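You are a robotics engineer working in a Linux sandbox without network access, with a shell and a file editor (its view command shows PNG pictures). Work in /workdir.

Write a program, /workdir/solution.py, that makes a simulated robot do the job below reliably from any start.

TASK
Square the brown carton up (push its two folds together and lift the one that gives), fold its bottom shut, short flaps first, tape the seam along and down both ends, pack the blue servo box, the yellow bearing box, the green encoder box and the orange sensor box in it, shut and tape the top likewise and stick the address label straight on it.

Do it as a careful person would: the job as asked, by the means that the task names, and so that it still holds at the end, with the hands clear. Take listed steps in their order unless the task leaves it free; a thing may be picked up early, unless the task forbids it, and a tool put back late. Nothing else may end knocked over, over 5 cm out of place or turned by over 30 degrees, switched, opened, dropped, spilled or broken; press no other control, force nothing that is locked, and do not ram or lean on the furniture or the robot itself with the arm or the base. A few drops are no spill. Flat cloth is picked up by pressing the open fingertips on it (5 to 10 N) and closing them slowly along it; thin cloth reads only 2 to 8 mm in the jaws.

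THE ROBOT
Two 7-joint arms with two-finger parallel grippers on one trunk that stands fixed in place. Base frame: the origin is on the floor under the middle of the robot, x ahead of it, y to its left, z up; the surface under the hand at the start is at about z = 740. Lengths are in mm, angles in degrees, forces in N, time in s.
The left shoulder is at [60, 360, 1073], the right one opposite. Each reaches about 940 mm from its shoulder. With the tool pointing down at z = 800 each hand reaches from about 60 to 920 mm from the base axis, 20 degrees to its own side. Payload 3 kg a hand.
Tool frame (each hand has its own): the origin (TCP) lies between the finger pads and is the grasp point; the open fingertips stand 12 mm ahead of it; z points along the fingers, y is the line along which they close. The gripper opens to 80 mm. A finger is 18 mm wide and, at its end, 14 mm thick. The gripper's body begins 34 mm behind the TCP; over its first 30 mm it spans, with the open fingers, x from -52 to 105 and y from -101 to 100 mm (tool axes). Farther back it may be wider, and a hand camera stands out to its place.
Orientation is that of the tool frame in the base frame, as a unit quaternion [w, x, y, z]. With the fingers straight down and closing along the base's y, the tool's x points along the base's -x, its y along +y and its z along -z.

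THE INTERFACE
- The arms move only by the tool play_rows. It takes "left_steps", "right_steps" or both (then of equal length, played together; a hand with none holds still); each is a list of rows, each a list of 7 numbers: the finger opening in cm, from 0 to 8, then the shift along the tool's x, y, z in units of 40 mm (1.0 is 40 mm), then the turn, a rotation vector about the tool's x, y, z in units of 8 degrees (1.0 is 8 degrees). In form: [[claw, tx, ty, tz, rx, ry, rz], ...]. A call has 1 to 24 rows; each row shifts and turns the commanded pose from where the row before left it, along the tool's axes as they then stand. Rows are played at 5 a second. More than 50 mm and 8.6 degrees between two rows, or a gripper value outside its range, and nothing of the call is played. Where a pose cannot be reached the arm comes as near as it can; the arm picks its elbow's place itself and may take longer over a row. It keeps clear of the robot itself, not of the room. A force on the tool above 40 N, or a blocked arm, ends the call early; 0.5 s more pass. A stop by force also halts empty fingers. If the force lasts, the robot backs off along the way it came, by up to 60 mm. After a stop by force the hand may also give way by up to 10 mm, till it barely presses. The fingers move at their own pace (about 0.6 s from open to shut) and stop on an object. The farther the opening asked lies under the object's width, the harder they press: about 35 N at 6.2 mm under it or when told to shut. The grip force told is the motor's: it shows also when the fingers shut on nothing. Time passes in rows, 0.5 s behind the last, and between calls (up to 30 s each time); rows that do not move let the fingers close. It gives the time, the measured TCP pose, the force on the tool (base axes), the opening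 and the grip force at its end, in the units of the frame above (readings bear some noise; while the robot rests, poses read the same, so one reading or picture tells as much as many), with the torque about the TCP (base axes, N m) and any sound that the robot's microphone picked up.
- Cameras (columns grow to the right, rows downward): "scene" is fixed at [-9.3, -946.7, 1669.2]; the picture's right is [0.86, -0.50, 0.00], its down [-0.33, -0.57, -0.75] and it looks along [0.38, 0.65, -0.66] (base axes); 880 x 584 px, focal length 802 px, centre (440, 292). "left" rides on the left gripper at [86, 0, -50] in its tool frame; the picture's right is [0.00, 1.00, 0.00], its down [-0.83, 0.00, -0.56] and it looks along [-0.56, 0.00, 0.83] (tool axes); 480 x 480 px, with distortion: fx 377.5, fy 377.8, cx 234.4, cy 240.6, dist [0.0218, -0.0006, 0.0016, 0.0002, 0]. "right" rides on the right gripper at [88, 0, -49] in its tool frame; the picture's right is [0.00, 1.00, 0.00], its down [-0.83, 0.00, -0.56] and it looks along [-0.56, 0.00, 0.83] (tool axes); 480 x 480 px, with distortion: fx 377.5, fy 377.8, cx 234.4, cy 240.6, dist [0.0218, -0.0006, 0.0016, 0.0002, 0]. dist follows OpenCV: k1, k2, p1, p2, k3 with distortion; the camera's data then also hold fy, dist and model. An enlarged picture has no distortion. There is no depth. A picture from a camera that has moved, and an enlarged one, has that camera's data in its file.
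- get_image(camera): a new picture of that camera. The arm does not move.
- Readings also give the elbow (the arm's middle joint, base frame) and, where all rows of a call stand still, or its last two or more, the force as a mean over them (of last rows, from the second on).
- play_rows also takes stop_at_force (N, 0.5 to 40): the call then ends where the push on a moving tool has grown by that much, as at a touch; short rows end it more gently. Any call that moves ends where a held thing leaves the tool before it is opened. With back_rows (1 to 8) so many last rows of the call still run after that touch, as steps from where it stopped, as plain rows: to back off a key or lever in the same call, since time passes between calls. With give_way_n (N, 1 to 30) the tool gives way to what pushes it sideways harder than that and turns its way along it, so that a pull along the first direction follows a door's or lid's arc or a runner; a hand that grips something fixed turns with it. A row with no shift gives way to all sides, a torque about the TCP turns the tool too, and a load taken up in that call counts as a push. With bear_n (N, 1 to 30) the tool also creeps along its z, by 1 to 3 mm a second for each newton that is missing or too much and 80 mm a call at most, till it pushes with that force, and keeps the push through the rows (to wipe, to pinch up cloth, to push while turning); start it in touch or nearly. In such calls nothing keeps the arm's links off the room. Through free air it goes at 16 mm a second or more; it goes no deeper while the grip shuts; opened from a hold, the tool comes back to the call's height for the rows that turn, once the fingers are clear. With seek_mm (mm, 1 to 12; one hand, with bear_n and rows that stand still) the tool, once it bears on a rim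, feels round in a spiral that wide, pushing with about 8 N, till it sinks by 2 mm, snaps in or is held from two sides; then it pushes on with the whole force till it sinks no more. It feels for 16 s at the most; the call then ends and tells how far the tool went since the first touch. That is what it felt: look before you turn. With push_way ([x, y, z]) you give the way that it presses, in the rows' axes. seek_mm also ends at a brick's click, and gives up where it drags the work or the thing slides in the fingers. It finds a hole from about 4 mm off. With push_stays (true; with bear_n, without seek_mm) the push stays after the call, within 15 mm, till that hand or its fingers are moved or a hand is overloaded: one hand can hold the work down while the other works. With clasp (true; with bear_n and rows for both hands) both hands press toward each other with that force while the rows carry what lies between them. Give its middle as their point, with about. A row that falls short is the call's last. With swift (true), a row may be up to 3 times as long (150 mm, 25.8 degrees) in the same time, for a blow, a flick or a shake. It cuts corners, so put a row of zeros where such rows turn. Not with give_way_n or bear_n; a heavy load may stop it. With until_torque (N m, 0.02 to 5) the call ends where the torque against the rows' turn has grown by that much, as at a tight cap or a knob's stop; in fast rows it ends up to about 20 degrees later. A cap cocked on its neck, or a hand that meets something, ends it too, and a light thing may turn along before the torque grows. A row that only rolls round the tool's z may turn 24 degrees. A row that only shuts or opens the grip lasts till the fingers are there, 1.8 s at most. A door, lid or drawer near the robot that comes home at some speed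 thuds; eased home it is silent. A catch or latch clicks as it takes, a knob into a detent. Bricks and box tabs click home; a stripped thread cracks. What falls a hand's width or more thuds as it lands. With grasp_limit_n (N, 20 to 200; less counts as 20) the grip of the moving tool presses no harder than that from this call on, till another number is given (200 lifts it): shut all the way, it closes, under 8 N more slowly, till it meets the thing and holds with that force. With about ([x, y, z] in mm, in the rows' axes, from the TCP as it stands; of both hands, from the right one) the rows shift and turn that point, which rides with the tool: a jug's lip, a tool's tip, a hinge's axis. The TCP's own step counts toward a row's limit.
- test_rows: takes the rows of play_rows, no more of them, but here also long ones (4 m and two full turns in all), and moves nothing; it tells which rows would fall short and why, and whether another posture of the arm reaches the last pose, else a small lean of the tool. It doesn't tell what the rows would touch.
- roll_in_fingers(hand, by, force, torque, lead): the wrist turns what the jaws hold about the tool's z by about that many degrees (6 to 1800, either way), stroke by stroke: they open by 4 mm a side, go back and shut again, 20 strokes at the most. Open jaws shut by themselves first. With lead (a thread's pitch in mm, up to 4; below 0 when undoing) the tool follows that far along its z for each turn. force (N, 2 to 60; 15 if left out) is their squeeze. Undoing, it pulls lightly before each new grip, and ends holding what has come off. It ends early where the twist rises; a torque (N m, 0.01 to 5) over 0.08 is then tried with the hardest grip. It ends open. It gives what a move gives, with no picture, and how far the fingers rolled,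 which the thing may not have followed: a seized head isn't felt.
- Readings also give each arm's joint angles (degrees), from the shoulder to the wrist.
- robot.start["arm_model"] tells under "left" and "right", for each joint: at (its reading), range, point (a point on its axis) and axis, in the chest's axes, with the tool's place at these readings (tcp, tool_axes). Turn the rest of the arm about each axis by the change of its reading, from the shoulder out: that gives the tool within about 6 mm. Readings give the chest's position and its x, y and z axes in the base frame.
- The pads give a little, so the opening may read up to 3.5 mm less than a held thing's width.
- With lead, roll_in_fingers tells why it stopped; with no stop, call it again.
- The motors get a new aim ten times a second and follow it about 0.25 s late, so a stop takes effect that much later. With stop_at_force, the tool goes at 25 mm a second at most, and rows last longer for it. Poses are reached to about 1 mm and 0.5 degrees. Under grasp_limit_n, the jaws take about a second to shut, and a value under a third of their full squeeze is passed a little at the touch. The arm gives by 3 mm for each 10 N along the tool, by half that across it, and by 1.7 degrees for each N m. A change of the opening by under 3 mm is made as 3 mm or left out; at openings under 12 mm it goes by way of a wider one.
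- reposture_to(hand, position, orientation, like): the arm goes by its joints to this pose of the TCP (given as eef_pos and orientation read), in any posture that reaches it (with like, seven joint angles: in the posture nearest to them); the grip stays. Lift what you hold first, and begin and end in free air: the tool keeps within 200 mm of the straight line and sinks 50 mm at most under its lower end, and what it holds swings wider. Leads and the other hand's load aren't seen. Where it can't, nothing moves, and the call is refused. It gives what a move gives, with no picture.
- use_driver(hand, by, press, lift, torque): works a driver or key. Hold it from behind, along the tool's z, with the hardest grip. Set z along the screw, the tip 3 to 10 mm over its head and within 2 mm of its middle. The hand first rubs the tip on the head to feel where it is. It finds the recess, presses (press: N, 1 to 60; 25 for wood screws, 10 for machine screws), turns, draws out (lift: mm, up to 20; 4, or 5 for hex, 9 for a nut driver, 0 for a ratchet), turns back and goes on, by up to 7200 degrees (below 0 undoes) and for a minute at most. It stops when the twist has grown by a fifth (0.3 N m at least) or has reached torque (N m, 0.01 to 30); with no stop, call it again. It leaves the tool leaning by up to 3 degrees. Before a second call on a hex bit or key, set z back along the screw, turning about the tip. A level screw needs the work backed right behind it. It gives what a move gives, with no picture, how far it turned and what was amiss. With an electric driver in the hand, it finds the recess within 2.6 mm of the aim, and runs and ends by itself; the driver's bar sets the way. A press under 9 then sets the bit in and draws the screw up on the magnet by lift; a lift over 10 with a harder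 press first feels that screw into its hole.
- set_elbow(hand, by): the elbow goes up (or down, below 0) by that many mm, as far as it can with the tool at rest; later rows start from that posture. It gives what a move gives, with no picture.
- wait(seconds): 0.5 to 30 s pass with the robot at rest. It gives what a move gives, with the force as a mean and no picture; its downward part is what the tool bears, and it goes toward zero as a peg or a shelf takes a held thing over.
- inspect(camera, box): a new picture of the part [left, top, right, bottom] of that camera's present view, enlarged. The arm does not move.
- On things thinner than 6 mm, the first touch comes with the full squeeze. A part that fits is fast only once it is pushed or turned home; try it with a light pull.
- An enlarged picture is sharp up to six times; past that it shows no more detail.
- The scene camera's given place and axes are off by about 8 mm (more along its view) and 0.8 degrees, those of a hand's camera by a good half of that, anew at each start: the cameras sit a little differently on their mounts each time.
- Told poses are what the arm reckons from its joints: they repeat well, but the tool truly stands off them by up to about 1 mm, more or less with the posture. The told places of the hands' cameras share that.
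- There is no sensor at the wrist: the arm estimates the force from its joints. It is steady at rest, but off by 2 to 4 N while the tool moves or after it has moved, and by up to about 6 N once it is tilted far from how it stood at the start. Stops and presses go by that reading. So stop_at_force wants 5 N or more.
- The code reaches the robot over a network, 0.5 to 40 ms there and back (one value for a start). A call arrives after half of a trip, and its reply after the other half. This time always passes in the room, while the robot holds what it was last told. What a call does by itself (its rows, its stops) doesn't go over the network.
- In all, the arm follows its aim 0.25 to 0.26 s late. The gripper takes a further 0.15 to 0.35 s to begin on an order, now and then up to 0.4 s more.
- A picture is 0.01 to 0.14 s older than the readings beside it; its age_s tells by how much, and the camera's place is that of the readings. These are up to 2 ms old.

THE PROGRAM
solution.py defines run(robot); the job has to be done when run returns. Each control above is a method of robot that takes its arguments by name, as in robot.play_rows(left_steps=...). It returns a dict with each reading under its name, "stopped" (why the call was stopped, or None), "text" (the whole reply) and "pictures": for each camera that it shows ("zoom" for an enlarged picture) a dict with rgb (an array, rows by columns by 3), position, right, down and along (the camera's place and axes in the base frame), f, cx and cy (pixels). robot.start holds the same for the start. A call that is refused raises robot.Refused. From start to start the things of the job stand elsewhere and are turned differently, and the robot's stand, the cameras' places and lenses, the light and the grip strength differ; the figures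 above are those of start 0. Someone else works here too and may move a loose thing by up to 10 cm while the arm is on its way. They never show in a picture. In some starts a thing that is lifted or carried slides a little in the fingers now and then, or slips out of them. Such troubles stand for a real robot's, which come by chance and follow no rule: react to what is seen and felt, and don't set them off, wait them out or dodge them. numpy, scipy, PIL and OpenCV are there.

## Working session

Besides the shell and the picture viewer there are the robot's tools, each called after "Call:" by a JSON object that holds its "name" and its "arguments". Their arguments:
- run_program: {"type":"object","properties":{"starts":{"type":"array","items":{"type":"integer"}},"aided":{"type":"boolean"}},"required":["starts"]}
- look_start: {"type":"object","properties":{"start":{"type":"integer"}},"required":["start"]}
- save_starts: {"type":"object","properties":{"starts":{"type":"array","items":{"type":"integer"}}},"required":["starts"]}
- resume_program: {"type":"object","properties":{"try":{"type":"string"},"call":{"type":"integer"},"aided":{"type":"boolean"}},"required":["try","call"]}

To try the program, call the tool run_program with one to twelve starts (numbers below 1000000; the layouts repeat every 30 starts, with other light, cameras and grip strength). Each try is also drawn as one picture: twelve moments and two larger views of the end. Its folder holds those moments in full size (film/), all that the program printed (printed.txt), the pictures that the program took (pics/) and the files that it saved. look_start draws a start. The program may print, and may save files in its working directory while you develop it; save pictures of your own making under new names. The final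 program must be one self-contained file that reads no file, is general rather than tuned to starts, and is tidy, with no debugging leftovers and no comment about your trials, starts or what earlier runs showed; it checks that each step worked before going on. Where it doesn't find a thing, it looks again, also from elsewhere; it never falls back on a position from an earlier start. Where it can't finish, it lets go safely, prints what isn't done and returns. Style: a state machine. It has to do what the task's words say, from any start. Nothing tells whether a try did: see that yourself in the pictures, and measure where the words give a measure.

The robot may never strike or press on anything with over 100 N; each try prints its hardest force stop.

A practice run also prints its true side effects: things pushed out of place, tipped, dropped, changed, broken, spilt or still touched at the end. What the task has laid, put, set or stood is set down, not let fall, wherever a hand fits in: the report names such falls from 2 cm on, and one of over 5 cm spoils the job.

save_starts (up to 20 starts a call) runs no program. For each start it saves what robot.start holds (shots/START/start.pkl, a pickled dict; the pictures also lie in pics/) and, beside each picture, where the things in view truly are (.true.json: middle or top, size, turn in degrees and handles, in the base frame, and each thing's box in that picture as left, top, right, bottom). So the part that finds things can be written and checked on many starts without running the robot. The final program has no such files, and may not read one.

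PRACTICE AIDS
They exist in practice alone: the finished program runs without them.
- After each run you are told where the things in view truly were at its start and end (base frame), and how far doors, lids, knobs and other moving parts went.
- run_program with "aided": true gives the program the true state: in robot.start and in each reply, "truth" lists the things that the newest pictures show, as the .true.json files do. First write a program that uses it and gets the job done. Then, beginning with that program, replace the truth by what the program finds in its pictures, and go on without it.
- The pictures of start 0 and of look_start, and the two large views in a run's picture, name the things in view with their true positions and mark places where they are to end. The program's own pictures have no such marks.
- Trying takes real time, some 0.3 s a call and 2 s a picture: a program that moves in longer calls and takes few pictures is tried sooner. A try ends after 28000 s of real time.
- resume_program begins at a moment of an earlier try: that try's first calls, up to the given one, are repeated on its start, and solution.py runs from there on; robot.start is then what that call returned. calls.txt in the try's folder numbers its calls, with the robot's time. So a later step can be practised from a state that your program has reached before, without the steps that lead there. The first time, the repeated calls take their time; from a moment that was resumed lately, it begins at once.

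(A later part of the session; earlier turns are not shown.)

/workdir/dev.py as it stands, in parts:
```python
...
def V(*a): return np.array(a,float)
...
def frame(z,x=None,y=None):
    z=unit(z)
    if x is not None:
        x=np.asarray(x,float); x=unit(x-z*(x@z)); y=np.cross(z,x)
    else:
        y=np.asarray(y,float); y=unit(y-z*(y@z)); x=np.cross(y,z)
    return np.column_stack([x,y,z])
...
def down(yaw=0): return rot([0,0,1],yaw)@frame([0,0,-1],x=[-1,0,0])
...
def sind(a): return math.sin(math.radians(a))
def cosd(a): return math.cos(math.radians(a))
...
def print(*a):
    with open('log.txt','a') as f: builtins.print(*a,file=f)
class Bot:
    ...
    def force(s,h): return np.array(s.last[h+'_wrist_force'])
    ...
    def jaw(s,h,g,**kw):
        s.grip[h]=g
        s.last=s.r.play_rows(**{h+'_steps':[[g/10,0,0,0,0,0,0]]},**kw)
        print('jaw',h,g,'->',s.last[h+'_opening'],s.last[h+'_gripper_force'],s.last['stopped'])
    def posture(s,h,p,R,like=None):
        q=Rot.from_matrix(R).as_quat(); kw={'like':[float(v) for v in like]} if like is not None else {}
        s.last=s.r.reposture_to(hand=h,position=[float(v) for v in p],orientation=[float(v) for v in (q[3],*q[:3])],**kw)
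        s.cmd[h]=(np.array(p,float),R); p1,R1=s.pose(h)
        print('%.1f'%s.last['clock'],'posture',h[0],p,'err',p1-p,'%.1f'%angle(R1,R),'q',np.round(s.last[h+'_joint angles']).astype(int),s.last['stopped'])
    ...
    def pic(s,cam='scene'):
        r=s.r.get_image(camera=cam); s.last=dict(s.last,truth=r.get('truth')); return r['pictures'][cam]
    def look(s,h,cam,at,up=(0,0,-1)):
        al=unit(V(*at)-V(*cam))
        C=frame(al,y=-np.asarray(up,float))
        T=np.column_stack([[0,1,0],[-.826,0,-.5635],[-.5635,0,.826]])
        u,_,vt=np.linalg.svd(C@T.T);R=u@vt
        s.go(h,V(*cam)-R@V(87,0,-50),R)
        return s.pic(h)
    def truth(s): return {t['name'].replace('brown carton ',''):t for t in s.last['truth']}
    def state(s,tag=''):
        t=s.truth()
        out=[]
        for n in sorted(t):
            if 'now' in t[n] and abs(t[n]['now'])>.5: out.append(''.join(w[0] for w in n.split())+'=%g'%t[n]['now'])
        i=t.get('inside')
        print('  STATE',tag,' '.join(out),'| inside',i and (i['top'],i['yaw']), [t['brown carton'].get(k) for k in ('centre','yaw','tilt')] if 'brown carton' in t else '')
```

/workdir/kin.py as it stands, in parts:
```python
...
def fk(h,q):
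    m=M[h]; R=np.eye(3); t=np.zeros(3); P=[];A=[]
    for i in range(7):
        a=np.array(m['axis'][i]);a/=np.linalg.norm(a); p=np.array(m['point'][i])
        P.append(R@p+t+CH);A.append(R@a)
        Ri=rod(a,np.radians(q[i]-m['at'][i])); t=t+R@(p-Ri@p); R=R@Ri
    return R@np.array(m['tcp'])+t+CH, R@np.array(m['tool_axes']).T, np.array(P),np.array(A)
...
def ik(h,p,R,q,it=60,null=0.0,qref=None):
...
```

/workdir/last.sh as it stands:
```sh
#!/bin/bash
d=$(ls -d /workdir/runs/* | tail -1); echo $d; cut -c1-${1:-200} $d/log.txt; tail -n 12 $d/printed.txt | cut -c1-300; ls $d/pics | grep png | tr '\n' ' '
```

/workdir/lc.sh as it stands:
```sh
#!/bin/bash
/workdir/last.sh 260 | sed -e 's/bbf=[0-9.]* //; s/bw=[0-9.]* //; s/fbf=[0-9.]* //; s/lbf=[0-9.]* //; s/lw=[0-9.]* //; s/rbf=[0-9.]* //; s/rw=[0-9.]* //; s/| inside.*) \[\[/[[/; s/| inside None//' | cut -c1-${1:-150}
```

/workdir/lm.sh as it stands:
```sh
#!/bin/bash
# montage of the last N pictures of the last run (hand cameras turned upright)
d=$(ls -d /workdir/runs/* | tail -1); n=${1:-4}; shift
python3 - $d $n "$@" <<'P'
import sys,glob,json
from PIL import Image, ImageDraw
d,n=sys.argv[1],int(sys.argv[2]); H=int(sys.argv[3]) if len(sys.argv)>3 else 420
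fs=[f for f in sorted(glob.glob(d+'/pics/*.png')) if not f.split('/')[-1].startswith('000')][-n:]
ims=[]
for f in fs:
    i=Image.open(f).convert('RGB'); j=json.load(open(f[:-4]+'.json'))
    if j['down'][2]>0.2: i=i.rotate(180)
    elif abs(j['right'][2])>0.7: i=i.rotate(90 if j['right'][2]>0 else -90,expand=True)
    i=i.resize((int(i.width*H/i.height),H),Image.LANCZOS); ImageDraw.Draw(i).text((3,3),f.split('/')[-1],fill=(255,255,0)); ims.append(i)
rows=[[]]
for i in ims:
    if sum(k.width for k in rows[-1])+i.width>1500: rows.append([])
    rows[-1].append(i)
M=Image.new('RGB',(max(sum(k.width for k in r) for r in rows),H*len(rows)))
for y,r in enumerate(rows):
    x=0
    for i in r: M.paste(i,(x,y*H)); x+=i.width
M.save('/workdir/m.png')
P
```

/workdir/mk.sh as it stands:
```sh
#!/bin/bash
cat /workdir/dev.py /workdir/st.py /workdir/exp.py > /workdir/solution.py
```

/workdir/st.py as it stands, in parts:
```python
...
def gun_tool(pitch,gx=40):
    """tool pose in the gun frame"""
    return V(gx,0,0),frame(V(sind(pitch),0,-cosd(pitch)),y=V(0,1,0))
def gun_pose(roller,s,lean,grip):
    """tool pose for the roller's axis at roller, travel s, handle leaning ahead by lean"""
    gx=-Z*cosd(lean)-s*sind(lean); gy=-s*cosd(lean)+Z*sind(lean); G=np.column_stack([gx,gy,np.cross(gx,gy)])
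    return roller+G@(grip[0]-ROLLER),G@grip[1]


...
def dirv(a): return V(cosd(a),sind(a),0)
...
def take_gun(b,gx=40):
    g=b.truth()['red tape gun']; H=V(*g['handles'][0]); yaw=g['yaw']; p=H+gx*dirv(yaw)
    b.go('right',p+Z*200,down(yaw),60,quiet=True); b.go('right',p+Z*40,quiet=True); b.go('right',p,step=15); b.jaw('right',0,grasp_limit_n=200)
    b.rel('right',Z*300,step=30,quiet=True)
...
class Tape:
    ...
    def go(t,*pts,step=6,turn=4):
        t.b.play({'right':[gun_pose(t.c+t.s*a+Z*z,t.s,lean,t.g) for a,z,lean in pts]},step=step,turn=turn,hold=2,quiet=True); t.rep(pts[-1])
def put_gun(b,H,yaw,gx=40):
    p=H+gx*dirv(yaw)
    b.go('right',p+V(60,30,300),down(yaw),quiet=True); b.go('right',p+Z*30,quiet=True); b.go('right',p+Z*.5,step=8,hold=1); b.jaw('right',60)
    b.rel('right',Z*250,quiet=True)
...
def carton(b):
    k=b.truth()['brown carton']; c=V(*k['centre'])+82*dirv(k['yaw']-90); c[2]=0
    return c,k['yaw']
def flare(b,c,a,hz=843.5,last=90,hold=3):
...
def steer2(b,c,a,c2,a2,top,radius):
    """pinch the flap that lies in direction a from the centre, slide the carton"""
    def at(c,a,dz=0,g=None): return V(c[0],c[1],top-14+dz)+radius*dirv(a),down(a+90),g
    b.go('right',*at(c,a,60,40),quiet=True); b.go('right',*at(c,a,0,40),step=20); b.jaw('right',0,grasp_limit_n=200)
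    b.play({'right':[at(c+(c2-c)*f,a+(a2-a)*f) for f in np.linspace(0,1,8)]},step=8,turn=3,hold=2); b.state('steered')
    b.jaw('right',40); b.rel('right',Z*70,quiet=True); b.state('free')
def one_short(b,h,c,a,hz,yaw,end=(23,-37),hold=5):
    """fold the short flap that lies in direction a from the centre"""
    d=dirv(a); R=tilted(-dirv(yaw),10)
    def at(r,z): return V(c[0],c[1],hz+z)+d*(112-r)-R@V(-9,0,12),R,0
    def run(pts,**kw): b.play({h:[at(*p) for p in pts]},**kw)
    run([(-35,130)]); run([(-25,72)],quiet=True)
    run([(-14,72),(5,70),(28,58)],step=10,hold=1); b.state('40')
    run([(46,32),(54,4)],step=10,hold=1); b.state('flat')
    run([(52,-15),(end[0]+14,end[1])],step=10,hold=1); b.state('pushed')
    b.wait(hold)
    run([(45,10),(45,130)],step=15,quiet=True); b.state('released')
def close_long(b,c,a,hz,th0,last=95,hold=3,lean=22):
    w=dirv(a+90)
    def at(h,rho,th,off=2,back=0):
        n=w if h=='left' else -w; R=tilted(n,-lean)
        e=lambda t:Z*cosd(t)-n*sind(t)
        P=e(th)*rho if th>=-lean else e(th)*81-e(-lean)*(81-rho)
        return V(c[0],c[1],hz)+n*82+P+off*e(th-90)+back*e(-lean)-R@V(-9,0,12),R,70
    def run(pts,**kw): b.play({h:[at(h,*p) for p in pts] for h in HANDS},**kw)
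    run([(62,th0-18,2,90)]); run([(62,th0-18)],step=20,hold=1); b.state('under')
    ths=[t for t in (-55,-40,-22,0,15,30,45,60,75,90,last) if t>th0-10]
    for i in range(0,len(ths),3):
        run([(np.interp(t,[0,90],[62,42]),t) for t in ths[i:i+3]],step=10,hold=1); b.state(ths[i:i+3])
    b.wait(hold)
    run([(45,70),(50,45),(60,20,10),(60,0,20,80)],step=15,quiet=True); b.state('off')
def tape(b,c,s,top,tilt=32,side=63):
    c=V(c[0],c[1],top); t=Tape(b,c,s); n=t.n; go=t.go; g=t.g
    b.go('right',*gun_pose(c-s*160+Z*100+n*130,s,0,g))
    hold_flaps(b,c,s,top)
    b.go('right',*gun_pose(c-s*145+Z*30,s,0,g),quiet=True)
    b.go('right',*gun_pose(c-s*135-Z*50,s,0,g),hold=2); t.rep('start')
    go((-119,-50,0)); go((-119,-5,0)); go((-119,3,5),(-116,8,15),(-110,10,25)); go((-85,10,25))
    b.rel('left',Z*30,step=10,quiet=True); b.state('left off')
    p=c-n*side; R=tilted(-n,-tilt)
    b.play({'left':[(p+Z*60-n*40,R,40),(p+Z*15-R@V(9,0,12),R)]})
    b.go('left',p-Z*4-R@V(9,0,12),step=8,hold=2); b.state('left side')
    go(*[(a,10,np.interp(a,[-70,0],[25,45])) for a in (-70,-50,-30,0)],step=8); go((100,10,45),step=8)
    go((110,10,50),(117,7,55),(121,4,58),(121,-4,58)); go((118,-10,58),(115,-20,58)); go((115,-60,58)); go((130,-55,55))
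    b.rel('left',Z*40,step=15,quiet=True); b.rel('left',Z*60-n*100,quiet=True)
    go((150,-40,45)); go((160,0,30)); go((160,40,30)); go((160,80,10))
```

```bash
cd /workdir
cat > k3.py <<'E'
exec(open('dev.py').read().split('import builtins')[0]); exec(open('st.py').read())
from kin import *
c=V(465,-200,845.5); s=-dirv(30); g=gun_tool(0); n=np.cross(Z,s)
for top in (845.5,924):
  c[2]=top
  p,R=gun_pose(c-s*150+Z*60+n*60,s,0,g)
  for q3 in (0,-20,-35,-50):
    q=np.array([10,40,q3,95,60,110,40.])
    for k in range(30):
        q,e=ik('right',p,R,q,it=10); q[2]=q3
    q,e=ik('right',p,R,q); print(top,np.round(q).astype(int).tolist(),np.round(fk('right',q)[2][3]))
  for q3 in (20,35,50):
    q=np.array([-10,40,q3,95,60,110,40.])
    for k in range(30):
        q,e=ik('right',p,R,q,it=10); q[2]=q3
    q,e=ik('right',p,R,q); print(top,np.round(q).astype(int).tolist(),np.round(fk('right',q)[2][3]))
E
python3 k3.py; grep -E "^[0-9.]+ [lr] " runs/027_start0/log.txt | cut -c1-150 | head -5
```

```text
845.5 [-1, 38, 0, 82, 73, 117, 56] [ 321. -367. 1270.]
845.5 [13, 40, -20, 81, 82, 124, 54] [ 322. -330. 1265.]
845.5 [23, 43, -35, 81, 91, 131, 54] [ 324. -301. 1256.]
845.5 [31, 49, -50, 82, 101, 138, 55] [ 327. -271. 1239.]
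845.5 [-16, 40, 20, 83, 64, 110, 58] [ 320. -404. 1266.]
845.5 [-26, 43, 35, 83, 56, 104, 61] [ 319. -434. 1257.]
845.5 [-36, 49, 50, 84, 47, 98, 65] [ 319. -468. 1239.]
924 [-2, 34, 0, 79, 76, 119, 63] [ 303. -367. 1291.]
924 [12, 35, -20, 79, 85, 126, 62] [ 305. -336. 1287.]
924 [22, 38, -35, 79, 93, 131, 62] [ 308. -310. 1280.]
924 [31, 43, -50, 79, 103, 138, 63] [ 311. -282. 1266.]
924 [-16, 35, 20, 80, 68, 112, 65] [ 303. -400. 1288.]
924 [-26, 38, 35, 81, 61, 107, 67] [ 303. -426. 1281.]
924 [-35, 43, 50, 81, 52, 101, 71] [ 304. -456. 1267.]
159.8 r [ 371.6 -541.6  769. ] err [ 0.5  0.2 -0.2] 0.3 F [-0.1  1.7  1. ] op 60.2 q [ -9  17 -12 158  38   6 -51]
166.9 r [ 649.  -227.7 1171. ] err [ 0.5 -0.9  1.1] 0.5 F [-4.7 -2.5 -2.9] op 21.8 q [  4  31 -16  84  80 125  59]
174.6 l [ 393.5 -226.9  932. ] err [-1.5  0.3  4.4] 0.4 F [ 1.7 -1.6  9.1] op 49.4 q [ 19  42  51  95 -37  60 106]
177.1 r [ 635.4 -114.1 1061. ] err [ 0.5 -0.2  0.4] 0.2 F [-3.  -1.9 -2.2] op 21.8 q [ 14  36 -15  92  82 113  49]
178.9 r [ 623.7 -119.6 1061. ] err [ 0.7 -0.1  0.8] 0.2 F [-1.9 -4.  -2.3] op 21.8 q [ 15  34 -15  96  81 113  48]
```

```bash
cd /workdir && python3 - <<'E'
s=open('st.py').read()
s=s.replace("end=(23,-37)","end=(26,-36)").replace("run([(45,10),(45,130)],step=15,quiet=True)","run([(49,-24),(56,-8),(58,10),(58,130)],step=12,quiet=True)")
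s=s.replace("back*e(-lean)-R@V(-9,0,12),R,70","back*e(-lean)-R@V(-9 if th<68 else 9,0,12),R,70").replace("np.interp(t,[0,90],[62,42])","np.interp(t,[0,60,61,90],[62,48,35,28])")
s=s.replace("run([(45,70),(50,45),(60,20,10)","run([(35,70),(50,45),(60,20,10)")
s=s.replace("""    b.go('right',*gun_pose(c-s*160+Z*100+n*130,s,0,g))
""","""    b.go('right',*gun_pose(c-s*150+Z*100+n*130,s,0,g))
    b.posture('right',*gun_pose(c-s*150+Z*100+n*130,s,0,g),[-36,43,35,83,56,104,61])
""").replace("b.go('right',*gun_pose(c-s*145+Z*30,s,0,g),quiet=True)","b.go('right',*gun_pose(c-s*145+Z*30,s,0,g))")
open('st.py','w').write(s)
E
cat > exp.py <<'E'
def boxes(b): print('   ',[(n[:3],v['centre'],v['yaw'],v['tilt']) for n,v in b.truth().items() if n.endswith('box')])
def run(robot):
    b=Bot(robot); c,a=carton(b)
    b.posture('right',V(500,-200,1000),down(90))
    steer2(b,c,a,V(465,-200,0),30,920,111)
    b.go('right',V(480,-520,1080),down(45),quiet=True); b.pic(); c,a=carton(b); print(c,a)
    b.posture('left',V(480,100,1080),down(-58),[20,0,0,125,0,55,-20])
    one_short(b,'left',c,a,840,a-90); b.pic('left'); c,a=carton(b); print(c,a); boxes(b)
    one_short(b,'left',c,a+180,840,a-90); b.pic('left'); c,a=carton(b); print(c,a); boxes(b)
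    b.go('left',V(400,0,1080),quiet=True)
    close_long(b,c,a,843.5,-52,last=94); b.pic(); c,a=carton(b); print(c,a); boxes(b)
    b.go('left',[440,120,1100],down(0),quiet=True); b.go('right',[500,-450,1100],down(0),quiet=True); b.pic('right')
    take_gun(b); tape(b,c,-dirv(a),845.5)
    s=-dirv(a); n=np.cross(Z,s); c[2]=845
    put_gun(b,V(341,-529,769),-2)
    b.look('left',c-n*120+Z*250,c); b.pic()
    b.state()
E
./mk.sh
```

```text
(no output)
```

Call:
{"name": "resume_program", "arguments": {"try": "043_start0", "call": 273, "aided": true}}

```text
start 0: the program ran to its end; ended at 670 s after 78 calls; force stops 0; side effects: none; picture: runs/045_start0/film.png
truly, at the start (base frame, mm): blue servo box middle [451.0, 172.0, 769.0], turned -107.0 degrees; brown carton inside top [358.0, -162.0, 823.0], turned -86.0 degrees; yellow bearing box middle [423.0, 81.0, 763.0], turned -107.0 degrees; green encoder box middle [368.0, 197.0, 766.0], turned -107.0 degrees; orange sensor box middle [341.0, 106.0, 767.0], turned -107.0 degrees; address label middle [556.0, 138.0, 815.0], turned -76.0 degrees; label feeder middle [600.0, 149.0, 777.0], turned -76.0 degrees; picking board middle [391.0, 143.0, 744.0], turned -107.0 degrees; brown carton back top flap middle [506.0, -312.0, 751.0], turned to 0.0 degrees (shut 90.0, open 0.0); brown carton right top flap middle [504.0, -342.0, 745.0], turned to -0.0 degrees (shut 90.0, open 0.0); brown carton back wall middle [415.0, -318.0, 751.0], turned to 178.0 degrees (shut 90.0, open 0.0); brown carton right wall middle [417.0, -349.0, 745.0], turned to 2.0 degrees (shut 90.0, open 0.0); carton leaflet middle [782.0, -169.0, 873.0], turned -86.0 degrees; red tape gun middle [435.0, -515.0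, 769.0], turned -2.0 degrees; brown carton front top flap middle [494.0, -152.0, 742.0], turned to 0.0 degrees (shut 90.0, open 0.0); brown carton left top flap middle [488.0, -122.0, 748.0], turned to 0.0 degrees (shut 90.0, open 0.0)
truly, at the end (base frame, mm): brown carton middle [439.0, -109.0, 792.0], turned 36.0 degrees; address label middle [556.0, 138.0, 815.0], turned -76.0 degrees; brown carton front top flap middle [463.0, -142.0, 843.0], turned to 90.3 degrees (shut 90.0, open 0.0); brown carton left top flap middle [430.0, -217.0, 839.0], turned to 90.0 degrees (shut 90.0, open 0.0); brown carton back top flap middle [512.0, -208.0, 843.0], turned to 90.2 degrees (shut 90.0, open 0.0); brown carton right top flap middle [545.0, -133.0, 839.0], turned to 90.1 degrees (shut 90.0, open 0.0); brown carton left wall middle [398.0, -242.0, 792.0], turned to 89.8 degrees (shut 90.0, open 0.0); red tape gun middle [435.0, -514.0, 769.0], turned -2.0 degrees; brown carton back wall middle [536.0, -241.0, 792.0], turned to 90.2 degrees (shut 90.0, open 0.0); brown carton right wall middle [578.0, -109.0, 792.0], turned to 89.8 degrees (shut 90.0, open 0.0); carton leaflet middle [782.0, -169.0, 873.0], turned -86.0 degrees; picking board middle [391.0, 143.0, 744.0], turned -107.0 degrees; label feeder middle [600.0, 149.0, 777.0], turned -76.0 degrees
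truly, parts that move: brown carton back top flap turns from 90 (shut) to 0 (open) degrees: 0 at the start, -52.1 to 90.3 on the way, 90.2 at the end; brown carton right top flap turns from 90 (shut) to 0 (open) degrees: -0 at the start, -0.3 to 151.7 on the way, 90.1 at the end; brown carton back wall turns from 90 (shut) to 0 (open) degrees: 178 at the start, 90.1 to 178 on the way, 90.2 at the end; brown carton right wall turns from 90 (shut) to 0 (open) degrees: 2 at the start, 2 to 89.9 on the way, 89.8 at the end; brown carton front top flap turns from 90 (shut) to 0 (open) degrees: 0 at the start, -51.8 to 90.3 on the way, 90.3 at the end; brown carton left top flap turns from 90 (shut) to 0 (open) degrees: 0 at the start, 0 to 148 on the way, 90 at the end; brown carton left wall turns from 90 (shut) to 0 (open) degrees: 89.9 at the start, 89.8 to 89.9 on the way, 89.8 at the end; brown carton front bottom flap turns from 90 (shut) to 0 (open) degrees: 90.1 at the start, 90 to 90.1 on the way, 90 at the end
```

```bash
cd /workdir && ./lc.sh | tail -n +8; ./lm.sh 4 450
```

```text
  STATE free btf=-52 ftf=-51.8 [[424.0, -130.0, 792.0], 30.0, 90]
[ 465. -201.    0.] 30.0
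520.8 posture l [ 480.  100. 1080.] err [ 0.3 -0.1  0.2] 0.3 q [ 25  -9   6 128   1  62 -27] None
522.7 l [ 588.9 -121.6  983.4] err [ 0.3  0.3 -1.2] 0.2 F [ 1.1 -1.1  0.6] op 0.0 q [ 38  42   8  67  -8  80 -14]
525.8 l [ 534.4 -153.1  911.4] err [0.4 0.2 2.9] 0.4 F [3.8 0.9 4.2] op 0.0 q [41 42  9 78 -9 70 -8]
  STATE 40 btf=-52 ftf=-51.8 rtf=27.5 [[416.0, -135.0, 792.0], 29.0, 90]
527.9 l [ 511.8 -166.1  857.4] err [-1.4 -1.3  2.1] 0.3 F [ 2.5 -3.   2.8] op 0.0 q [43 46  9 81 -9 64 -5]
  STATE flat btf=-52 ftf=-51.8 rtf=84.7 [[416.0, -135.0, 792.0], 29.0, 90]
529.6 l [ 524.  -159.1  817.4] err [-1.1 -1.5  3. ] 0.2 F [ 2.8 -1.   5.7] op 0.0 q [ 42  50   8  79 -10  61  -6]
  STATE pushed btf=-52 ftf=-51.8 rtf=151.5 [[416.0, -135.0, 792.0], 29.0, 90]
  STATE released btf=-52 ftf=-51.8 rtf=90.3 [[417.0, -133.0, 792.0], 30.0, 90]
[ 458. -204.    0.] 30.0
    [('blu', [473.0, -234.0, 767.0], -150.0, 0), ('yel', [440.0, -173.0, 757.0], 30.0, 0), ('gre', [439.0, -173.0, 788.0], -60.0, 0), ('ora', [475.0, 
541.2 l [ 327.3 -271.6  983.4] err [ 0.2  0.8 -0.1] 0.1 F [ 1.3 -0.1  0.5] op 0.0 q [55 36 15 79 -8 76 11]
544.3 l [ 381.9 -240.1  911.4] err [ 0.6 -0.4  2.6] 0.1 F [ 0.1 -0.6  5.1] op 0.0 q [51 40 14 84 -9 68  7]
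  STATE 40 btf=-52 ftf=-51.8 ltf=30.1 rtf=90.2  [[423.0, -130.0, 792.0], 30.0, 90]
546.4 l [ 404.4 -227.1  857.4] err [2.  0.8 2.6] 0.3 F [ 4.  -0.8  3.4] op 0.0 q [ 50  44  13  85 -10  63   5]
  STATE flat btf=-52 ftf=-51.8 ltf=84.5 rtf=90.2  [[423.0, -130.0, 792.0], 30.0, 90]
548.1 l [ 392.3 -234.1  817.4] err [1.5 0.6 3.3] 0.3 F [3.5 0.2 4.8] op 0.0 q [ 51  47  12  84 -10  59   6]
  STATE pushed btf=-52 ftf=-51.8 ltf=147.6 rtf=90.2  [[422.0, -130.0, 792.0], 30.0, 90]
  STATE released btf=-52 ftf=-51.7 ltf=87.9 rtf=90.2  [[421.0, -130.0, 792.0], 30.0, 90]
[ 462. -201.    0.] 30.0
    [('blu', [478.0, -232.0, 767.0], -150.0, 0), ('yel', [444.0, -171.0, 757.0], 30.0, 0), ('gre', [444.0, -170.0, 788.0], -60.0, 0), ('ora', [480.0, 
563.2 l [362.9 -29.3 942.9] err [-1.3  0.5  0.2] 0.3 F [ 1.3 -0.9  0.3] op 69.5 q [ 41  -3  13 152  16  10 -21]
563.2 r [ 561.1 -372.7  942.9] err [-0.  -0.1  0.9] 0.2 F [-1.3 -0.9 -1.3] op 70.1 q [  26   11  -34  125   26   62 -144]
565.1 l [379.7 -58.5 859.5] err [-1.3  0.5 -0.5] 0.3 F [1.  0.  0.6] op 69.5 q [ 45  16  10 145  16  -2 -22]
565.1 r [ 544.3 -343.5  859.5] err [-0.2 -0.5  0.4] 0.2 F [-0.7  0.3  0.2] op 70.1 q [  29   19  -32  130   37   53 -150]
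  STATE under btf=-52 ftf=-51.7 ltf=87.9 rtf=90.2  [[421.0, -130.0, 792.0], 30.0, 90]
567.6 l [402.  -97.2 908. ] err [-1.2  0.7 -0.1] 0.4 F [ 1.6  0.4 -0.7] op 69.5 q [ 52  13   3 137  10   8 -16]
567.6 r [ 522.  -304.9  908. ] err [-0.7 -0.9  0.7] 0.2 F [-0.7 -1.3 -0.2] op 70.1 q [  34    8  -32  136   30   53 -140]
  STATE [-55, -40, -22] btf=-22 ftf=-23.1 ltf=87.9 rtf=90.2  [[421.0, -130.0, 792.0], 30.0, 90]
569.8 l [ 427.5 -141.2  899.9] err [-1.2  0.8  0.5] 0.3 F [1.  0.3 2.6] op 69.6 q [ 53  20   2 127   8  11 -14]
569.8 r [ 496.5 -260.8  899.9] err [-0.  -0.6  1.5] 0.2 F [ 1.2 -2.3  1.7] op 70.0 q [  36    5  -29  140   31   49 -136]
  STATE [0, 15, 30] btf=28.7 ftf=28.1 ltf=87.9 rtf=90.2  [[421.0, -130.0, 792.0], 30.0, 90]
571.7 l [ 437.9 -159.3  868.1] err [-0.9  0.6  3. ] 0.1 F [-0.5  2.1  6.7] op 69.5 q [ 53  27   2 122   8   9 -14]
571.7 r [ 486.1 -242.7  868.1] err [-0.1 -1.2  3. ] 0.2 F [ 1.7 -1.5  6.3] op 70.0 q [  37    8  -27  142   36   44 -139]
  STATE [45, 60, 75] btf=68.3 ftf=68.3 ltf=88.4 rtf=90.2  [[421.0, -130.0, 792.0], 30.0, 90]
572.8 l [ 437.  -157.6  858. ] err [ 0.5 -1.9  6. ] 0.5 F [ 3.5 -5.3 10.5] op 69.5 q [ 52  28   2 122   8   8 -14]
572.8 r [ 487.  -244.4  858. ] err [-1.1  1.2  3.6] 0.2 F [-4.6  3.6  8.7] op 70.1 q [  37   10  -26  141   38   44 -140]
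  STATE [90, 94] btf=85.6 ftf=81.7 ltf=89.4 rtf=90.2  [[421.0, -130.0, 792.0], 30.0, 90]
  STATE off btf=45.1 ftf=41.6 ltf=87.9 rtf=90.2  [[421.0, -130.0, 792.0], 30.0, 90]
[ 462. -201.    0.] 30.0
    [('blu', [478.0, -232.0, 767.0], -150.0, 0), ('yel', [444.0, -171.0, 757.0], 30.0, 0), ('gre', [444.0, -170.0, 788.0], -60.0, 0), ('ora', [480.0, 
590.3 r [ 382.  -530.4  769. ] err [ 0.1  0.2 -0.3] 0.2 F [ 0.4  1.8 -0.3] op 60.1 q [ -6  18 -13 158  38   6 -54]
jaw right 0 -> 21.8 35.2 None
597.3 r [ 685.5 -222.1 1138.5] err [ 0.1 -0.8 -0.1] 0.2 F [-3.9 -1.6 -1.3] op 21.8 q [  0  44 -11  68  81 128  62]
599.5 posture r [ 685.5 -222.1 1138.5] err [ 0.5 -0.3 -0.3] 0.2 q [-29  49  37  69  53 111  69] None
605.7 l [ 388.4 -243.5  853.5] err [-0.1  0.   5.1] 0.4 F [ 0.8 -0.4 10.2] op 49.0 q [56 39  7 95 -6 46 95]
  STATE held btf=88.1 ftf=88.7 ltf=89.6 rtf=90.1  [[420.0, -127.0, 792.0], 29.0, 90]
607.1 r [ 616.2 -112.  1068.5] err [-0.4 -0.6 -0.7] 0.1 F [-4.  -1.7 -1.2] op 21.8 q [-26  40  38  94  57  96  56]
608.4 r [ 607.5 -117.   988.5] err [-0.4  0.1  0.1] 0.1 F [-4.6 -2.8 -4.1] op 21.8 q [-24  46  35  96  53  94  49]
start roller -134.7 -49.9 F s 5.4 z -4.1 T 0.05 op 21.8 FL [ 0.5 -0.9  9.2]
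(-119, -50, 0) roller -124.9 -50.3 F s -0.8 z -3.3 T 0.56 op 21.8 FL [ 0.6 -0.9  9.1]
  ?? heard rip, rip
(-119, -5, 0) roller -124.5 -6.2 F s 0.7 z -2.9 T 0.55 op 21.8 FL [ 0.6 -1.   9. ]
  ?? heard rip
(-110, 10, 25) roller -112.0 11.1 F s 1.2 z 1.1 T 0.48 op 21.8 FL [ 0.8 -1.5  7.9]
  ?? heard rip
(-85, 10, 25) roller -88.5 11.7 F s 2.4 z 6.5 T 0.59 op 21.8 FL [ 1.9 -2.2  6.7]
  STATE left off btf=90.3 ftf=90.3 ltf=90 rtf=90.1  [[420.0, -127.0, 792.0], 29.0, 90]
624.2 l [ 431.1 -147.6  875.4] err [-0.6  0.6  0.4] 0.3 F [3.4 0.3 0.9] op 39.8 q [ 39  27   8 127 -41  -6  27]
625.7 l [ 431.1 -147.6  856.4] err [-0.7  0.4  3.5] 0.3 F [2.2 1.3 7.5] op 39.7 q [ 44  29   3 126 -41  -9  28]
  STATE left side btf=90.3 ftf=90.3 ltf=90 rtf=90.1  [[420.0, -127.0, 792.0], 29.0, 90]
  ?? heard rip, rip
(0, 10, np.float64(45.0)) roller -2.8 11.5 F s 3.1 z 4.2 T 0.53 op 21.8 FL [2.3 1.3 7.5]
  ?? heard rip, rip, rip
(100, 10, 45) roller 96.4 11.3 F s 4.0 z 2.6 T 0.58 op 21.8 FL [2.1 1.2 7.4]
  ?? the right upper arm leant on something, up to 11 N 
(121, -4, 58) roller 120.4 2.5 F s 19.6 z 17.7 T 0.86 op 22.2 FL [4.2 1.2 7.5]
(115, -20, 58) roller 113.1 -13.6 F s 18.3 z 14.5 T 0.96 op 24.0 FL [5.9 1.7 6.2]
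(115, -60, 58) roller 111.5 -50.9 F s 20.0 z 12.7 T 1.31 op 29.0 FL [5.8 2.3 6.7]
  ?? heard rip
(130, -55, 55) roller 129.3 -57.3 F s 4.9 z -3.7 T -0.24 op 22.6 FL [4.9 2.9 7.5]
  ?? the right upper arm leant on something, up to 5 N 
(150, -40, 45) roller 146.8 -40.2 F s 1.7 z -5.9 T -0.20 op 22.0 FL [ 2.8 -0.8 -0.8]
  ?? the right upper arm leant on something, up to 11 N 
(160, 0, 30) roller 157.9 0.3 F s 4.3 z -2.6 T -0.14 op 21.8 FL [ 2.7 -0.5 -0.3]
(160, 40, 30) roller 156.7 39.9 F s 3.0 z -2.7 T -0.08 op 21.8 FL [ 2.1 -1.3 -0.5]
  ?? heard snap
(160, 80, 10) roller 156.8 80.2 F s 4.7 z -2.6 T -0.05 op 21.8 FL [ 1.6 -0.2  0.3]
665.0 r [ 381.  -530.4  769.5] err [2.6 0.3 1.3] 1.2 F [-0.8  1.   1.1] op 21.8 q [-49  17  12 158 -38   5   3]
jaw right 60 -> 59.9 0.1 None
669.8 l [ 441.2 -165.1 1032.5] err [-0.8 -0.2 -0.4] 0.2 F [ 2.5 -0.3 -0.4] op 39.8 q [ 12  37  55  87 -29  81  11]
  STATE  btf=90.2 ftf=90.3 ltf=90 rtf=90.1  [[439.0, -109.0, 792.0], 36.0, 90]
332_right.png 341_scene.png 350_left.png 359_left.png 370_scene.png 373_right.png 413_left.png 414_scene.png 
```

View /workdir/m.png

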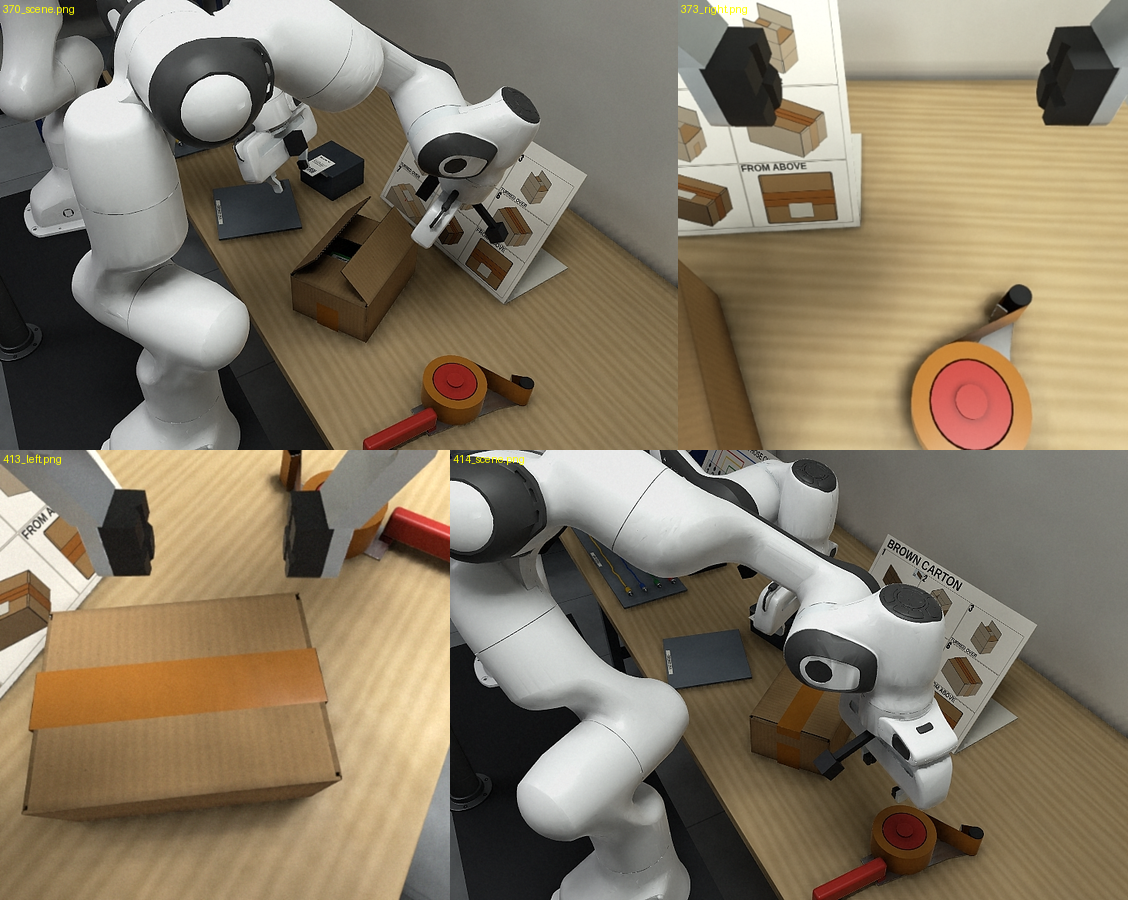

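```bash
cd /workdir
grep -E "roller" runs/037_start0/log.txt | cut -c1-110; tail -2 runs/045_start0/calls.txt; cat > exp.py <<'E'
def run(robot):
    b=Bot(robot); b.pic()
    print([t for t in b.last['truth'] if 'carton' not in t['name'] or 'goal' in t['name']])
    b.posture('right',V(480,-520,1080),down(0),[1,-7,3,129,0,58,4])
    b.posture('left',V(480,130,1000),down(0),[12,-7,5,135,1,51,16])
    b.look('left',V(500,135,960),V(560,138,815),up=(-1,0,0))
    print([t for t in b.last['truth'] if 'label' in t['name']])
    b.look('left',V(400,135,860),V(530,138,805),up=(0,0,-1))
    b.look('left',V(500,290,850),V(530,138,805),up=(0,0,-1))
E
./mk.sh
```

```text
(121, -4, 58) roller 126.8 -5.1 F s 6.9 z -3.4 T -0.58 op 21.8 FL [1.9 0.6 9.4]
(118, -10, 58) roller 125.0 -12.2 F s 8.1 z -1.5 T -0.94 op 22.0 FL [3.  0.5 9.3]
(115, -20, 58) roller 123.2 -22.8 F s 8.7 z -2.2 T -0.93 op 22.1 FL [3.3 0.8 9.2]
(115, -30, 58) roller 122.8 -32.4 F s 8.9 z -2.9 T -0.98 op 22.2 FL [3.4 0.9 9.4]
(115, -40, 58) roller 122.8 -41.5 F s 5.7 z -2.6 T -0.82 op 22.2 FL [3.4 1.  9.2]
(115, -50, 58) roller 122.7 -51.7 F s 7.5 z -1.2 T -0.85 op 22.2 FL [3.5 1.1 9.3]
(115, -60, 58) roller 123.0 -60.8 F s 5.7 z -2.4 T -0.79 op 22.2 FL [3.4 1.1 9.5]
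(130, -55, 55) roller 135.5 -54.6 F s 3.1 z -2.4 T -0.44 op 22.2 FL [3.1 0.9 9.8]
(150, -40, 45) roller 154.2 -37.5 F s 2.4 z -3.0 T -0.24 op 22.1 FL [ 2.6 -1.6  0.3]
(160, 0, 30) roller 162.8 2.8 F s 3.7 z -1.2 T -0.13 op 22.1 FL [ 1.5 -1.2  0.3]
(160, 20, 30) roller 162.8 22.5 F s 3.9 z -1.6 T -0.17 op 22.1 FL [ 1.5 -1.1  0.2]
(160, 30, 30) roller 162.9 32.2 F s 4.9 z -3.4 T -0.24 op 22.1 FL [ 1.4 -1.   0.2]
(160, 40, 30) roller 162.0 42.5 F s 3.1 z -2.1 T -0.25 op 22.1 FL [ 1.5 -1.   0.1]
(160, 80, 10) roller 161.7 82.5 F s 4.2 z -2.8 T -0.23 op 21.8 FL [ 1.8  0.  -0.1]
350 669.8 s get_image
351 669.9 s get_image
```

Call:
{"name": "resume_program", "arguments": {"try": "045_start0", "call": 351, "aided": true}}

```text
start 0: the program ran to its end; ended at 681 s after 9 calls; force stops 0; side effects: none; picture: runs/046_start0/film.png
truly, at the start (base frame, mm): blue servo box middle [451.0, 172.0, 769.0], turned -107.0 degrees; brown carton inside top [358.0, -162.0, 823.0], turned -86.0 degrees; yellow bearing box middle [423.0, 81.0, 763.0], turned -107.0 degrees; green encoder box middle [368.0, 197.0, 766.0], turned -107.0 degrees; orange sensor box middle [341.0, 106.0, 767.0], turned -107.0 degrees; address label middle [556.0, 138.0, 815.0], turned -76.0 degrees; label feeder middle [600.0, 149.0, 777.0], turned -76.0 degrees; picking board middle [391.0, 143.0, 744.0], turned -107.0 degrees; brown carton back top flap middle [506.0, -312.0, 751.0], turned to 0.0 degrees (shut 90.0, open 0.0); brown carton right top flap middle [504.0, -342.0, 745.0], turned to -0.0 degrees (shut 90.0, open 0.0); brown carton back wall middle [415.0, -318.0, 751.0], turned to 178.0 degrees (shut 90.0, open 0.0); brown carton right wall middle [417.0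, -349.0, 745.0], turned to 2.0 degrees (shut 90.0, open 0.0); carton leaflet middle [782.0, -169.0, 873.0], turned -86.0 degrees; red tape gun middle [435.0, -515.0, 769.0], turned -2.0 degrees; brown carton front top flap middle [494.0, -152.0, 742.0], turned to 0.0 degrees (shut 90.0, open 0.0); brown carton left top flap middle [488.0, -122.0, 748.0], turned to 0.0 degrees (shut 90.0, open 0.0)
truly, at the end (base frame, mm): brown carton middle [439.0, -109.0, 792.0], turned 36.0 degrees; address label middle [556.0, 138.0, 815.0], turned -76.0 degrees; label feeder middle [600.0, 149.0, 777.0], turned -76.0 degrees; picking board middle [391.0, 143.0, 744.0], turned -107.0 degrees; red tape gun middle [435.0, -514.0, 769.0], turned -2.0 degrees; brown carton right wall middle [578.0, -109.0, 792.0], turned to 89.8 degrees (shut 90.0, open 0.0); brown carton right top flap middle [545.0, -133.0, 839.0], turned to 90.1 degrees (shut 90.0, open 0.0); red hose plug middle [447.0, 492.0, 756.0], turned 0.0 degrees; brown carton front top flap middle [463.0, -142.0, 843.0], turned to 90.3 degrees (shut 90.0, open 0.0); green hose plug middle [406.0, 492.0, 756.0], turned 0.0 degrees; blue hose plug middle [365.0, 492.0, 756.0], turned 0.0 degrees; brown carton front bottom flap middle [463.0, -142.0, 742.0], turned to 90.0 degrees (shut 90.0, open 0.0); yellow hose plug middle [324.0, 492.0, 756.0], turned 0.0 degrees; brown carton left top flap middle [430.0, -217.0, 839.0], turned to 90.0 degrees (shut 90.0, open 0.0); brown carton back top flap middle [512.0, -208.0, 843.0], turned to 90.2 degrees (shut 90.0, open 0.0); brown carton back wall middle [536.0, -241.0, 792.0], turned to 90.2 degrees (shut 90.0, open 0.0)
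truly, parts that move: brown carton back top flap turns from 90 (shut) to 0 (open) degrees: 0 at the start, -52.1 to 90.3 on the way, 90.2 at the end; brown carton right top flap turns from 90 (shut) to 0 (open) degrees: -0 at the start, -0.3 to 151.7 on the way, 90.1 at the end; brown carton back wall turns from 90 (shut) to 0 (open) degrees: 178 at the start, 90.1 to 178 on the way, 90.2 at the end; brown carton right wall turns from 90 (shut) to 0 (open) degrees: 2 at the start, 2 to 89.9 on the way, 89.8 at the end; brown carton front top flap turns from 90 (shut) to 0 (open) degrees: 0 at the start, -51.8 to 90.3 on the way, 90.3 at the end; brown carton left top flap turns from 90 (shut) to 0 (open) degrees: 0 at the start, 0 to 148 on the way, 90 at the end; brown carton left wall turns from 90 (shut) to 0 (open) degrees: 89.9 at the start, 89.8 to 89.9 on the way, 89.8 at the end; brown carton back bottom flap turns from 90 (shut) to 0 (open) degrees: 90 at the start, 90 to 90 on the way, 90 at the end
```

```bash
cd /workdir && ./last.sh 1500; ./lm.sh 3 480
```

```text
/workdir/runs/046_start0
[{'name': 'blue servo box', 'centre': [506.0, -205.0, 767.0], 'size': [70.0, 45.0, 40.0], 'yaw': -144.0, 'tilt': 0, 'foot_top_z': [747.0, 787.0]}, {'name': 'yellow bearing box', 'centre': [466.0, -147.0, 757.0], 'size': [52.0, 52.0, 28.0], 'yaw': 36.0, 'tilt': 0, 'foot_top_z': [743.0, 771.0]}, {'name': 'green encoder box', 'centre': [466.0, -147.0, 788.0], 'size': [62.0, 42.0, 34.0], 'yaw': -53.0, 'tilt': 0, 'foot_top_z': [771.0, 805.0]}, {'name': 'orange sensor box', 'centre': [508.0, -202.0, 805.0], 'size': [48.0, 48.0, 36.0], 'yaw': -53.0, 'tilt': 0, 'foot_top_z': [787.0, 823.0]}, {'name': 'address label', 'centre': [556.0, 138.0, 815.0], 'size': [50.0, 75.0, 0.0], 'yaw':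 -76.0, 'tilt': 0, 'foot_top_z': [815.0, 816.0]}, {'name': 'red tape gun', 'centre': [435.0, -514.0, 769.0], 'size': [307.0, 125.0, 58.0], 'yaw': -2.0, 'tilt': 0, 'foot_top_z': [740.0, 798.0], 'handles': [[341.0, -528.0, 769.0]]}]
672.1 posture r [ 480. -520. 1080.] err [ 0.2  0.3 -0.4] 0.2 q [-10 -18 -10 136  -4  61 -18] None
674.2 posture l [ 480.  130. 1000.] err [0.7 0.5 0.1] 0.5 q [  8  -7  21 138   4  49  26] None
675.6 l [574.9 136.4 893.2] err [-0.   0.5  0.1] 0.1 F [ 2.7 -1.   1.1] op 39.8 q [ 10  22  13 115  -2  55  24]
[{'name': 'address label', 'centre': [556.0, 138.0, 815.0], 'size': [50.0, 75.0, 0.0], 'yaw': -76.0, 'tilt': 0, 'foot_top_z': [815.0, 816.0]}, {'name': 'label feeder', 'centre': [600.0, 149.0, 777.0], 'size': [120.0, 118.0, 75.0], 'yaw': -76.0, 'tilt': 0, 'foot_top_z': [740.0, 815.0]}]
678.5 l [500.2 137.3 865.1] err [ 0.3 -0.4 -0.2] 0.1 F [ 1.  -1.7  0.1] op 39.8 q [ 91  26 -58 154  -3 -14  45]
681.2 l [519.2 192.9 866.8] err [-0.4 -0.8  0.3] 0.2 F [ 0.8 -1.3  1.8] op 39.8 q [ -26   36   27  119 -132  -32   54]
417_scene.png 418_scene.png 422_left.png 424_left.png 426_left.png 
```

View /workdir/m.png

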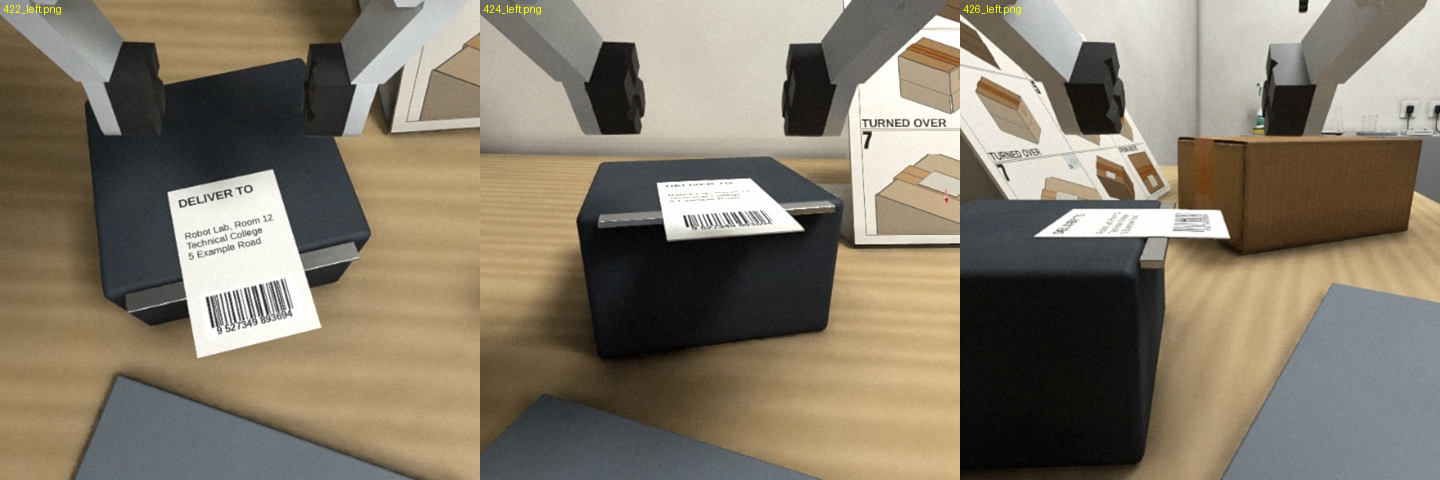

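```bash
cd /workdir && cat > exp.py <<'E'
def lab(b,tag): print(tag,[(t['centre'],t['yaw'],t['tilt'],t['size'],t['foot_top_z']) for t in b.last['truth'] if t['name']=='address label'],b.force('right'))
def pinch_frame(d,pitch,side=1): return frame(d*cosd(pitch)-Z*sind(pitch),x=side*np.cross(d,Z))
def run(robot):
    b=Bot(robot); b.pic(); t=b.truth()['address label']
    b.posture('right',V(480,-520,1080),down(0),[1,-7,3,129,0,58,4])
    b.posture('left',V(480,330,1050),down(0),[12,-7,5,135,1,51,16])
    d=dirv(t['yaw']+90); E=V(*t['centre'])-37.5*d; R=pinch_frame(d,42); z=R[:,2]
    tip=E+15*d+Z*1.5; p=tip-12*z
    b.go('right',V(450,-150,1080),down(90)); b.go('right',p-60*z+Z*100,R,40); b.go('right',p-40*z); b.go('right',p,step=10,hold=1)
    b.look('left',V(600,400,900),V(540,138,830)); lab(b,'before')
    b.jaw('right',0); b.pic('left'); lab(b,'pinched')
    b.go('right',p-z*10+Z*15,step=5,hold=1); b.pic('left'); lab(b,'peel 1')
    b.go('right',p-z*25+Z*40,step=5,hold=1); b.pic('left'); lab(b,'peel 2')
    b.go('right',p-z*40+Z*60,step=5,hold=1); b.pic('left'); lab(b,'peel 3')
    b.pic('right')
E
./mk.sh
```

```text
(no output)
```

Call:
{"name": "resume_program", "arguments": {"try": "045_start0", "call": 351, "aided": true}}

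```text
start 0: the program ran to its end; ended at 693 s after 18 calls; force stops 0; side effects: sp label is still touched; picture: runs/047_start0/film.png
truly, at the start (base frame, mm): blue servo box middle [451.0, 172.0, 769.0], turned -107.0 degrees; brown carton inside top [358.0, -162.0, 823.0], turned -86.0 degrees; yellow bearing box middle [423.0, 81.0, 763.0], turned -107.0 degrees; green encoder box middle [368.0, 197.0, 766.0], turned -107.0 degrees; orange sensor box middle [341.0, 106.0, 767.0], turned -107.0 degrees; address label middle [556.0, 138.0, 815.0], turned -76.0 degrees; label feeder middle [600.0, 149.0, 777.0], turned -76.0 degrees; picking board middle [391.0, 143.0, 744.0], turned -107.0 degrees; brown carton back top flap middle [506.0, -312.0, 751.0], turned to 0.0 degrees (shut 90.0, open 0.0); brown carton right top flap middle [504.0, -342.0, 745.0], turned to -0.0 degrees (shut 90.0, open 0.0); brown carton back wall middle [415.0, -318.0, 751.0], turned to 178.0 degrees (shut 90.0, open 0.0); brown carton right wall middle [417.0, -349.0, 745.0], turned to 2.0 degrees (shut 90.0, open 0.0); carton leaflet middle [782.0, -169.0, 873.0], turned -86.0 degrees; red tape gun middle [435.0, -515.0, 769.0], turned -2.0 degrees; brown carton front top flap middle [494.0, -152.0, 742.0], turned to 0.0 degrees (shut 90.0, open 0.0); brown carton left top flap middle [488.0, -122.0, 748.0], turned to 0.0 degrees (shut 90.0, open 0.0)
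truly, at the end (base frame, mm): brown carton middle [439.0, -109.0, 792.0], turned 36.0 degrees; address label middle [522.0, 129.0, 884.0], turned -76.0 degrees; label feeder middle [600.0, 149.0, 777.0], turned -76.0 degrees; picking board middle [391.0, 143.0, 744.0], turned -107.0 degrees; brown carton right top flap middle [545.0, -133.0, 839.0], turned to 90.1 degrees (shut 90.0, open 0.0); brown carton right wall middle [578.0, -109.0, 792.0], turned to 89.8 degrees (shut 90.0, open 0.0); brown carton front top flap middle [463.0, -142.0, 843.0], turned to 90.3 degrees (shut 90.0, open 0.0); brown carton front bottom flap middle [463.0, -142.0, 742.0], turned to 90.0 degrees (shut 90.0, open 0.0); brown carton back top flap middle [512.0, -208.0, 843.0], turned to 90.2 degrees (shut 90.0, open 0.0); brown carton left top flap middle [430.0, -217.0, 839.0], turned to 90.0 degrees (shut 90.0, open 0.0); brown carton back wall middle [536.0, -241.0, 792.0], turned to 90.2 degrees (shut 90.0, open 0.0); brown carton left wall middle [398.0, -242.0, 792.0], turned to 89.8 degrees (shut 90.0, open 0.0); carton leaflet middle [782.0, -169.0, 873.0], turned -86.0 degrees
truly, parts that move: brown carton back top flap turns from 90 (shut) to 0 (open) degrees: 0 at the start, 0 to 90.2 on the way, 90.2 at the end; brown carton right top flap turns from 90 (shut) to 0 (open) degrees: -0 at the start, -0 to 90.1 on the way, 90.1 at the end; brown carton back wall turns from 90 (shut) to 0 (open) degrees: 178 at the start, 90.2 to 178 on the way, 90.2 at the end; brown carton right wall turns from 90 (shut) to 0 (open) degrees: 2 at the start, 2 to 89.8 on the way, 89.8 at the end; brown carton front top flap turns from 90 (shut) to 0 (open) degrees: 0 at the start, 0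 to 90.3 on the way, 90.3 at the end; brown carton left top flap turns from 90 (shut) to 0 (open) degrees: 0 at the start, 0 to 90 on the way, 90 at the end; brown carton left wall turns from 90 (shut) to 0 (open) degrees: 89.8 at the start, 89.8 to 89.8 on the way, 89.8 at the end; brown carton front bottom flap turns from 90 (shut) to 0 (open) degrees: 90 at the start, 90 to 90 on the way, 90 at the end
```

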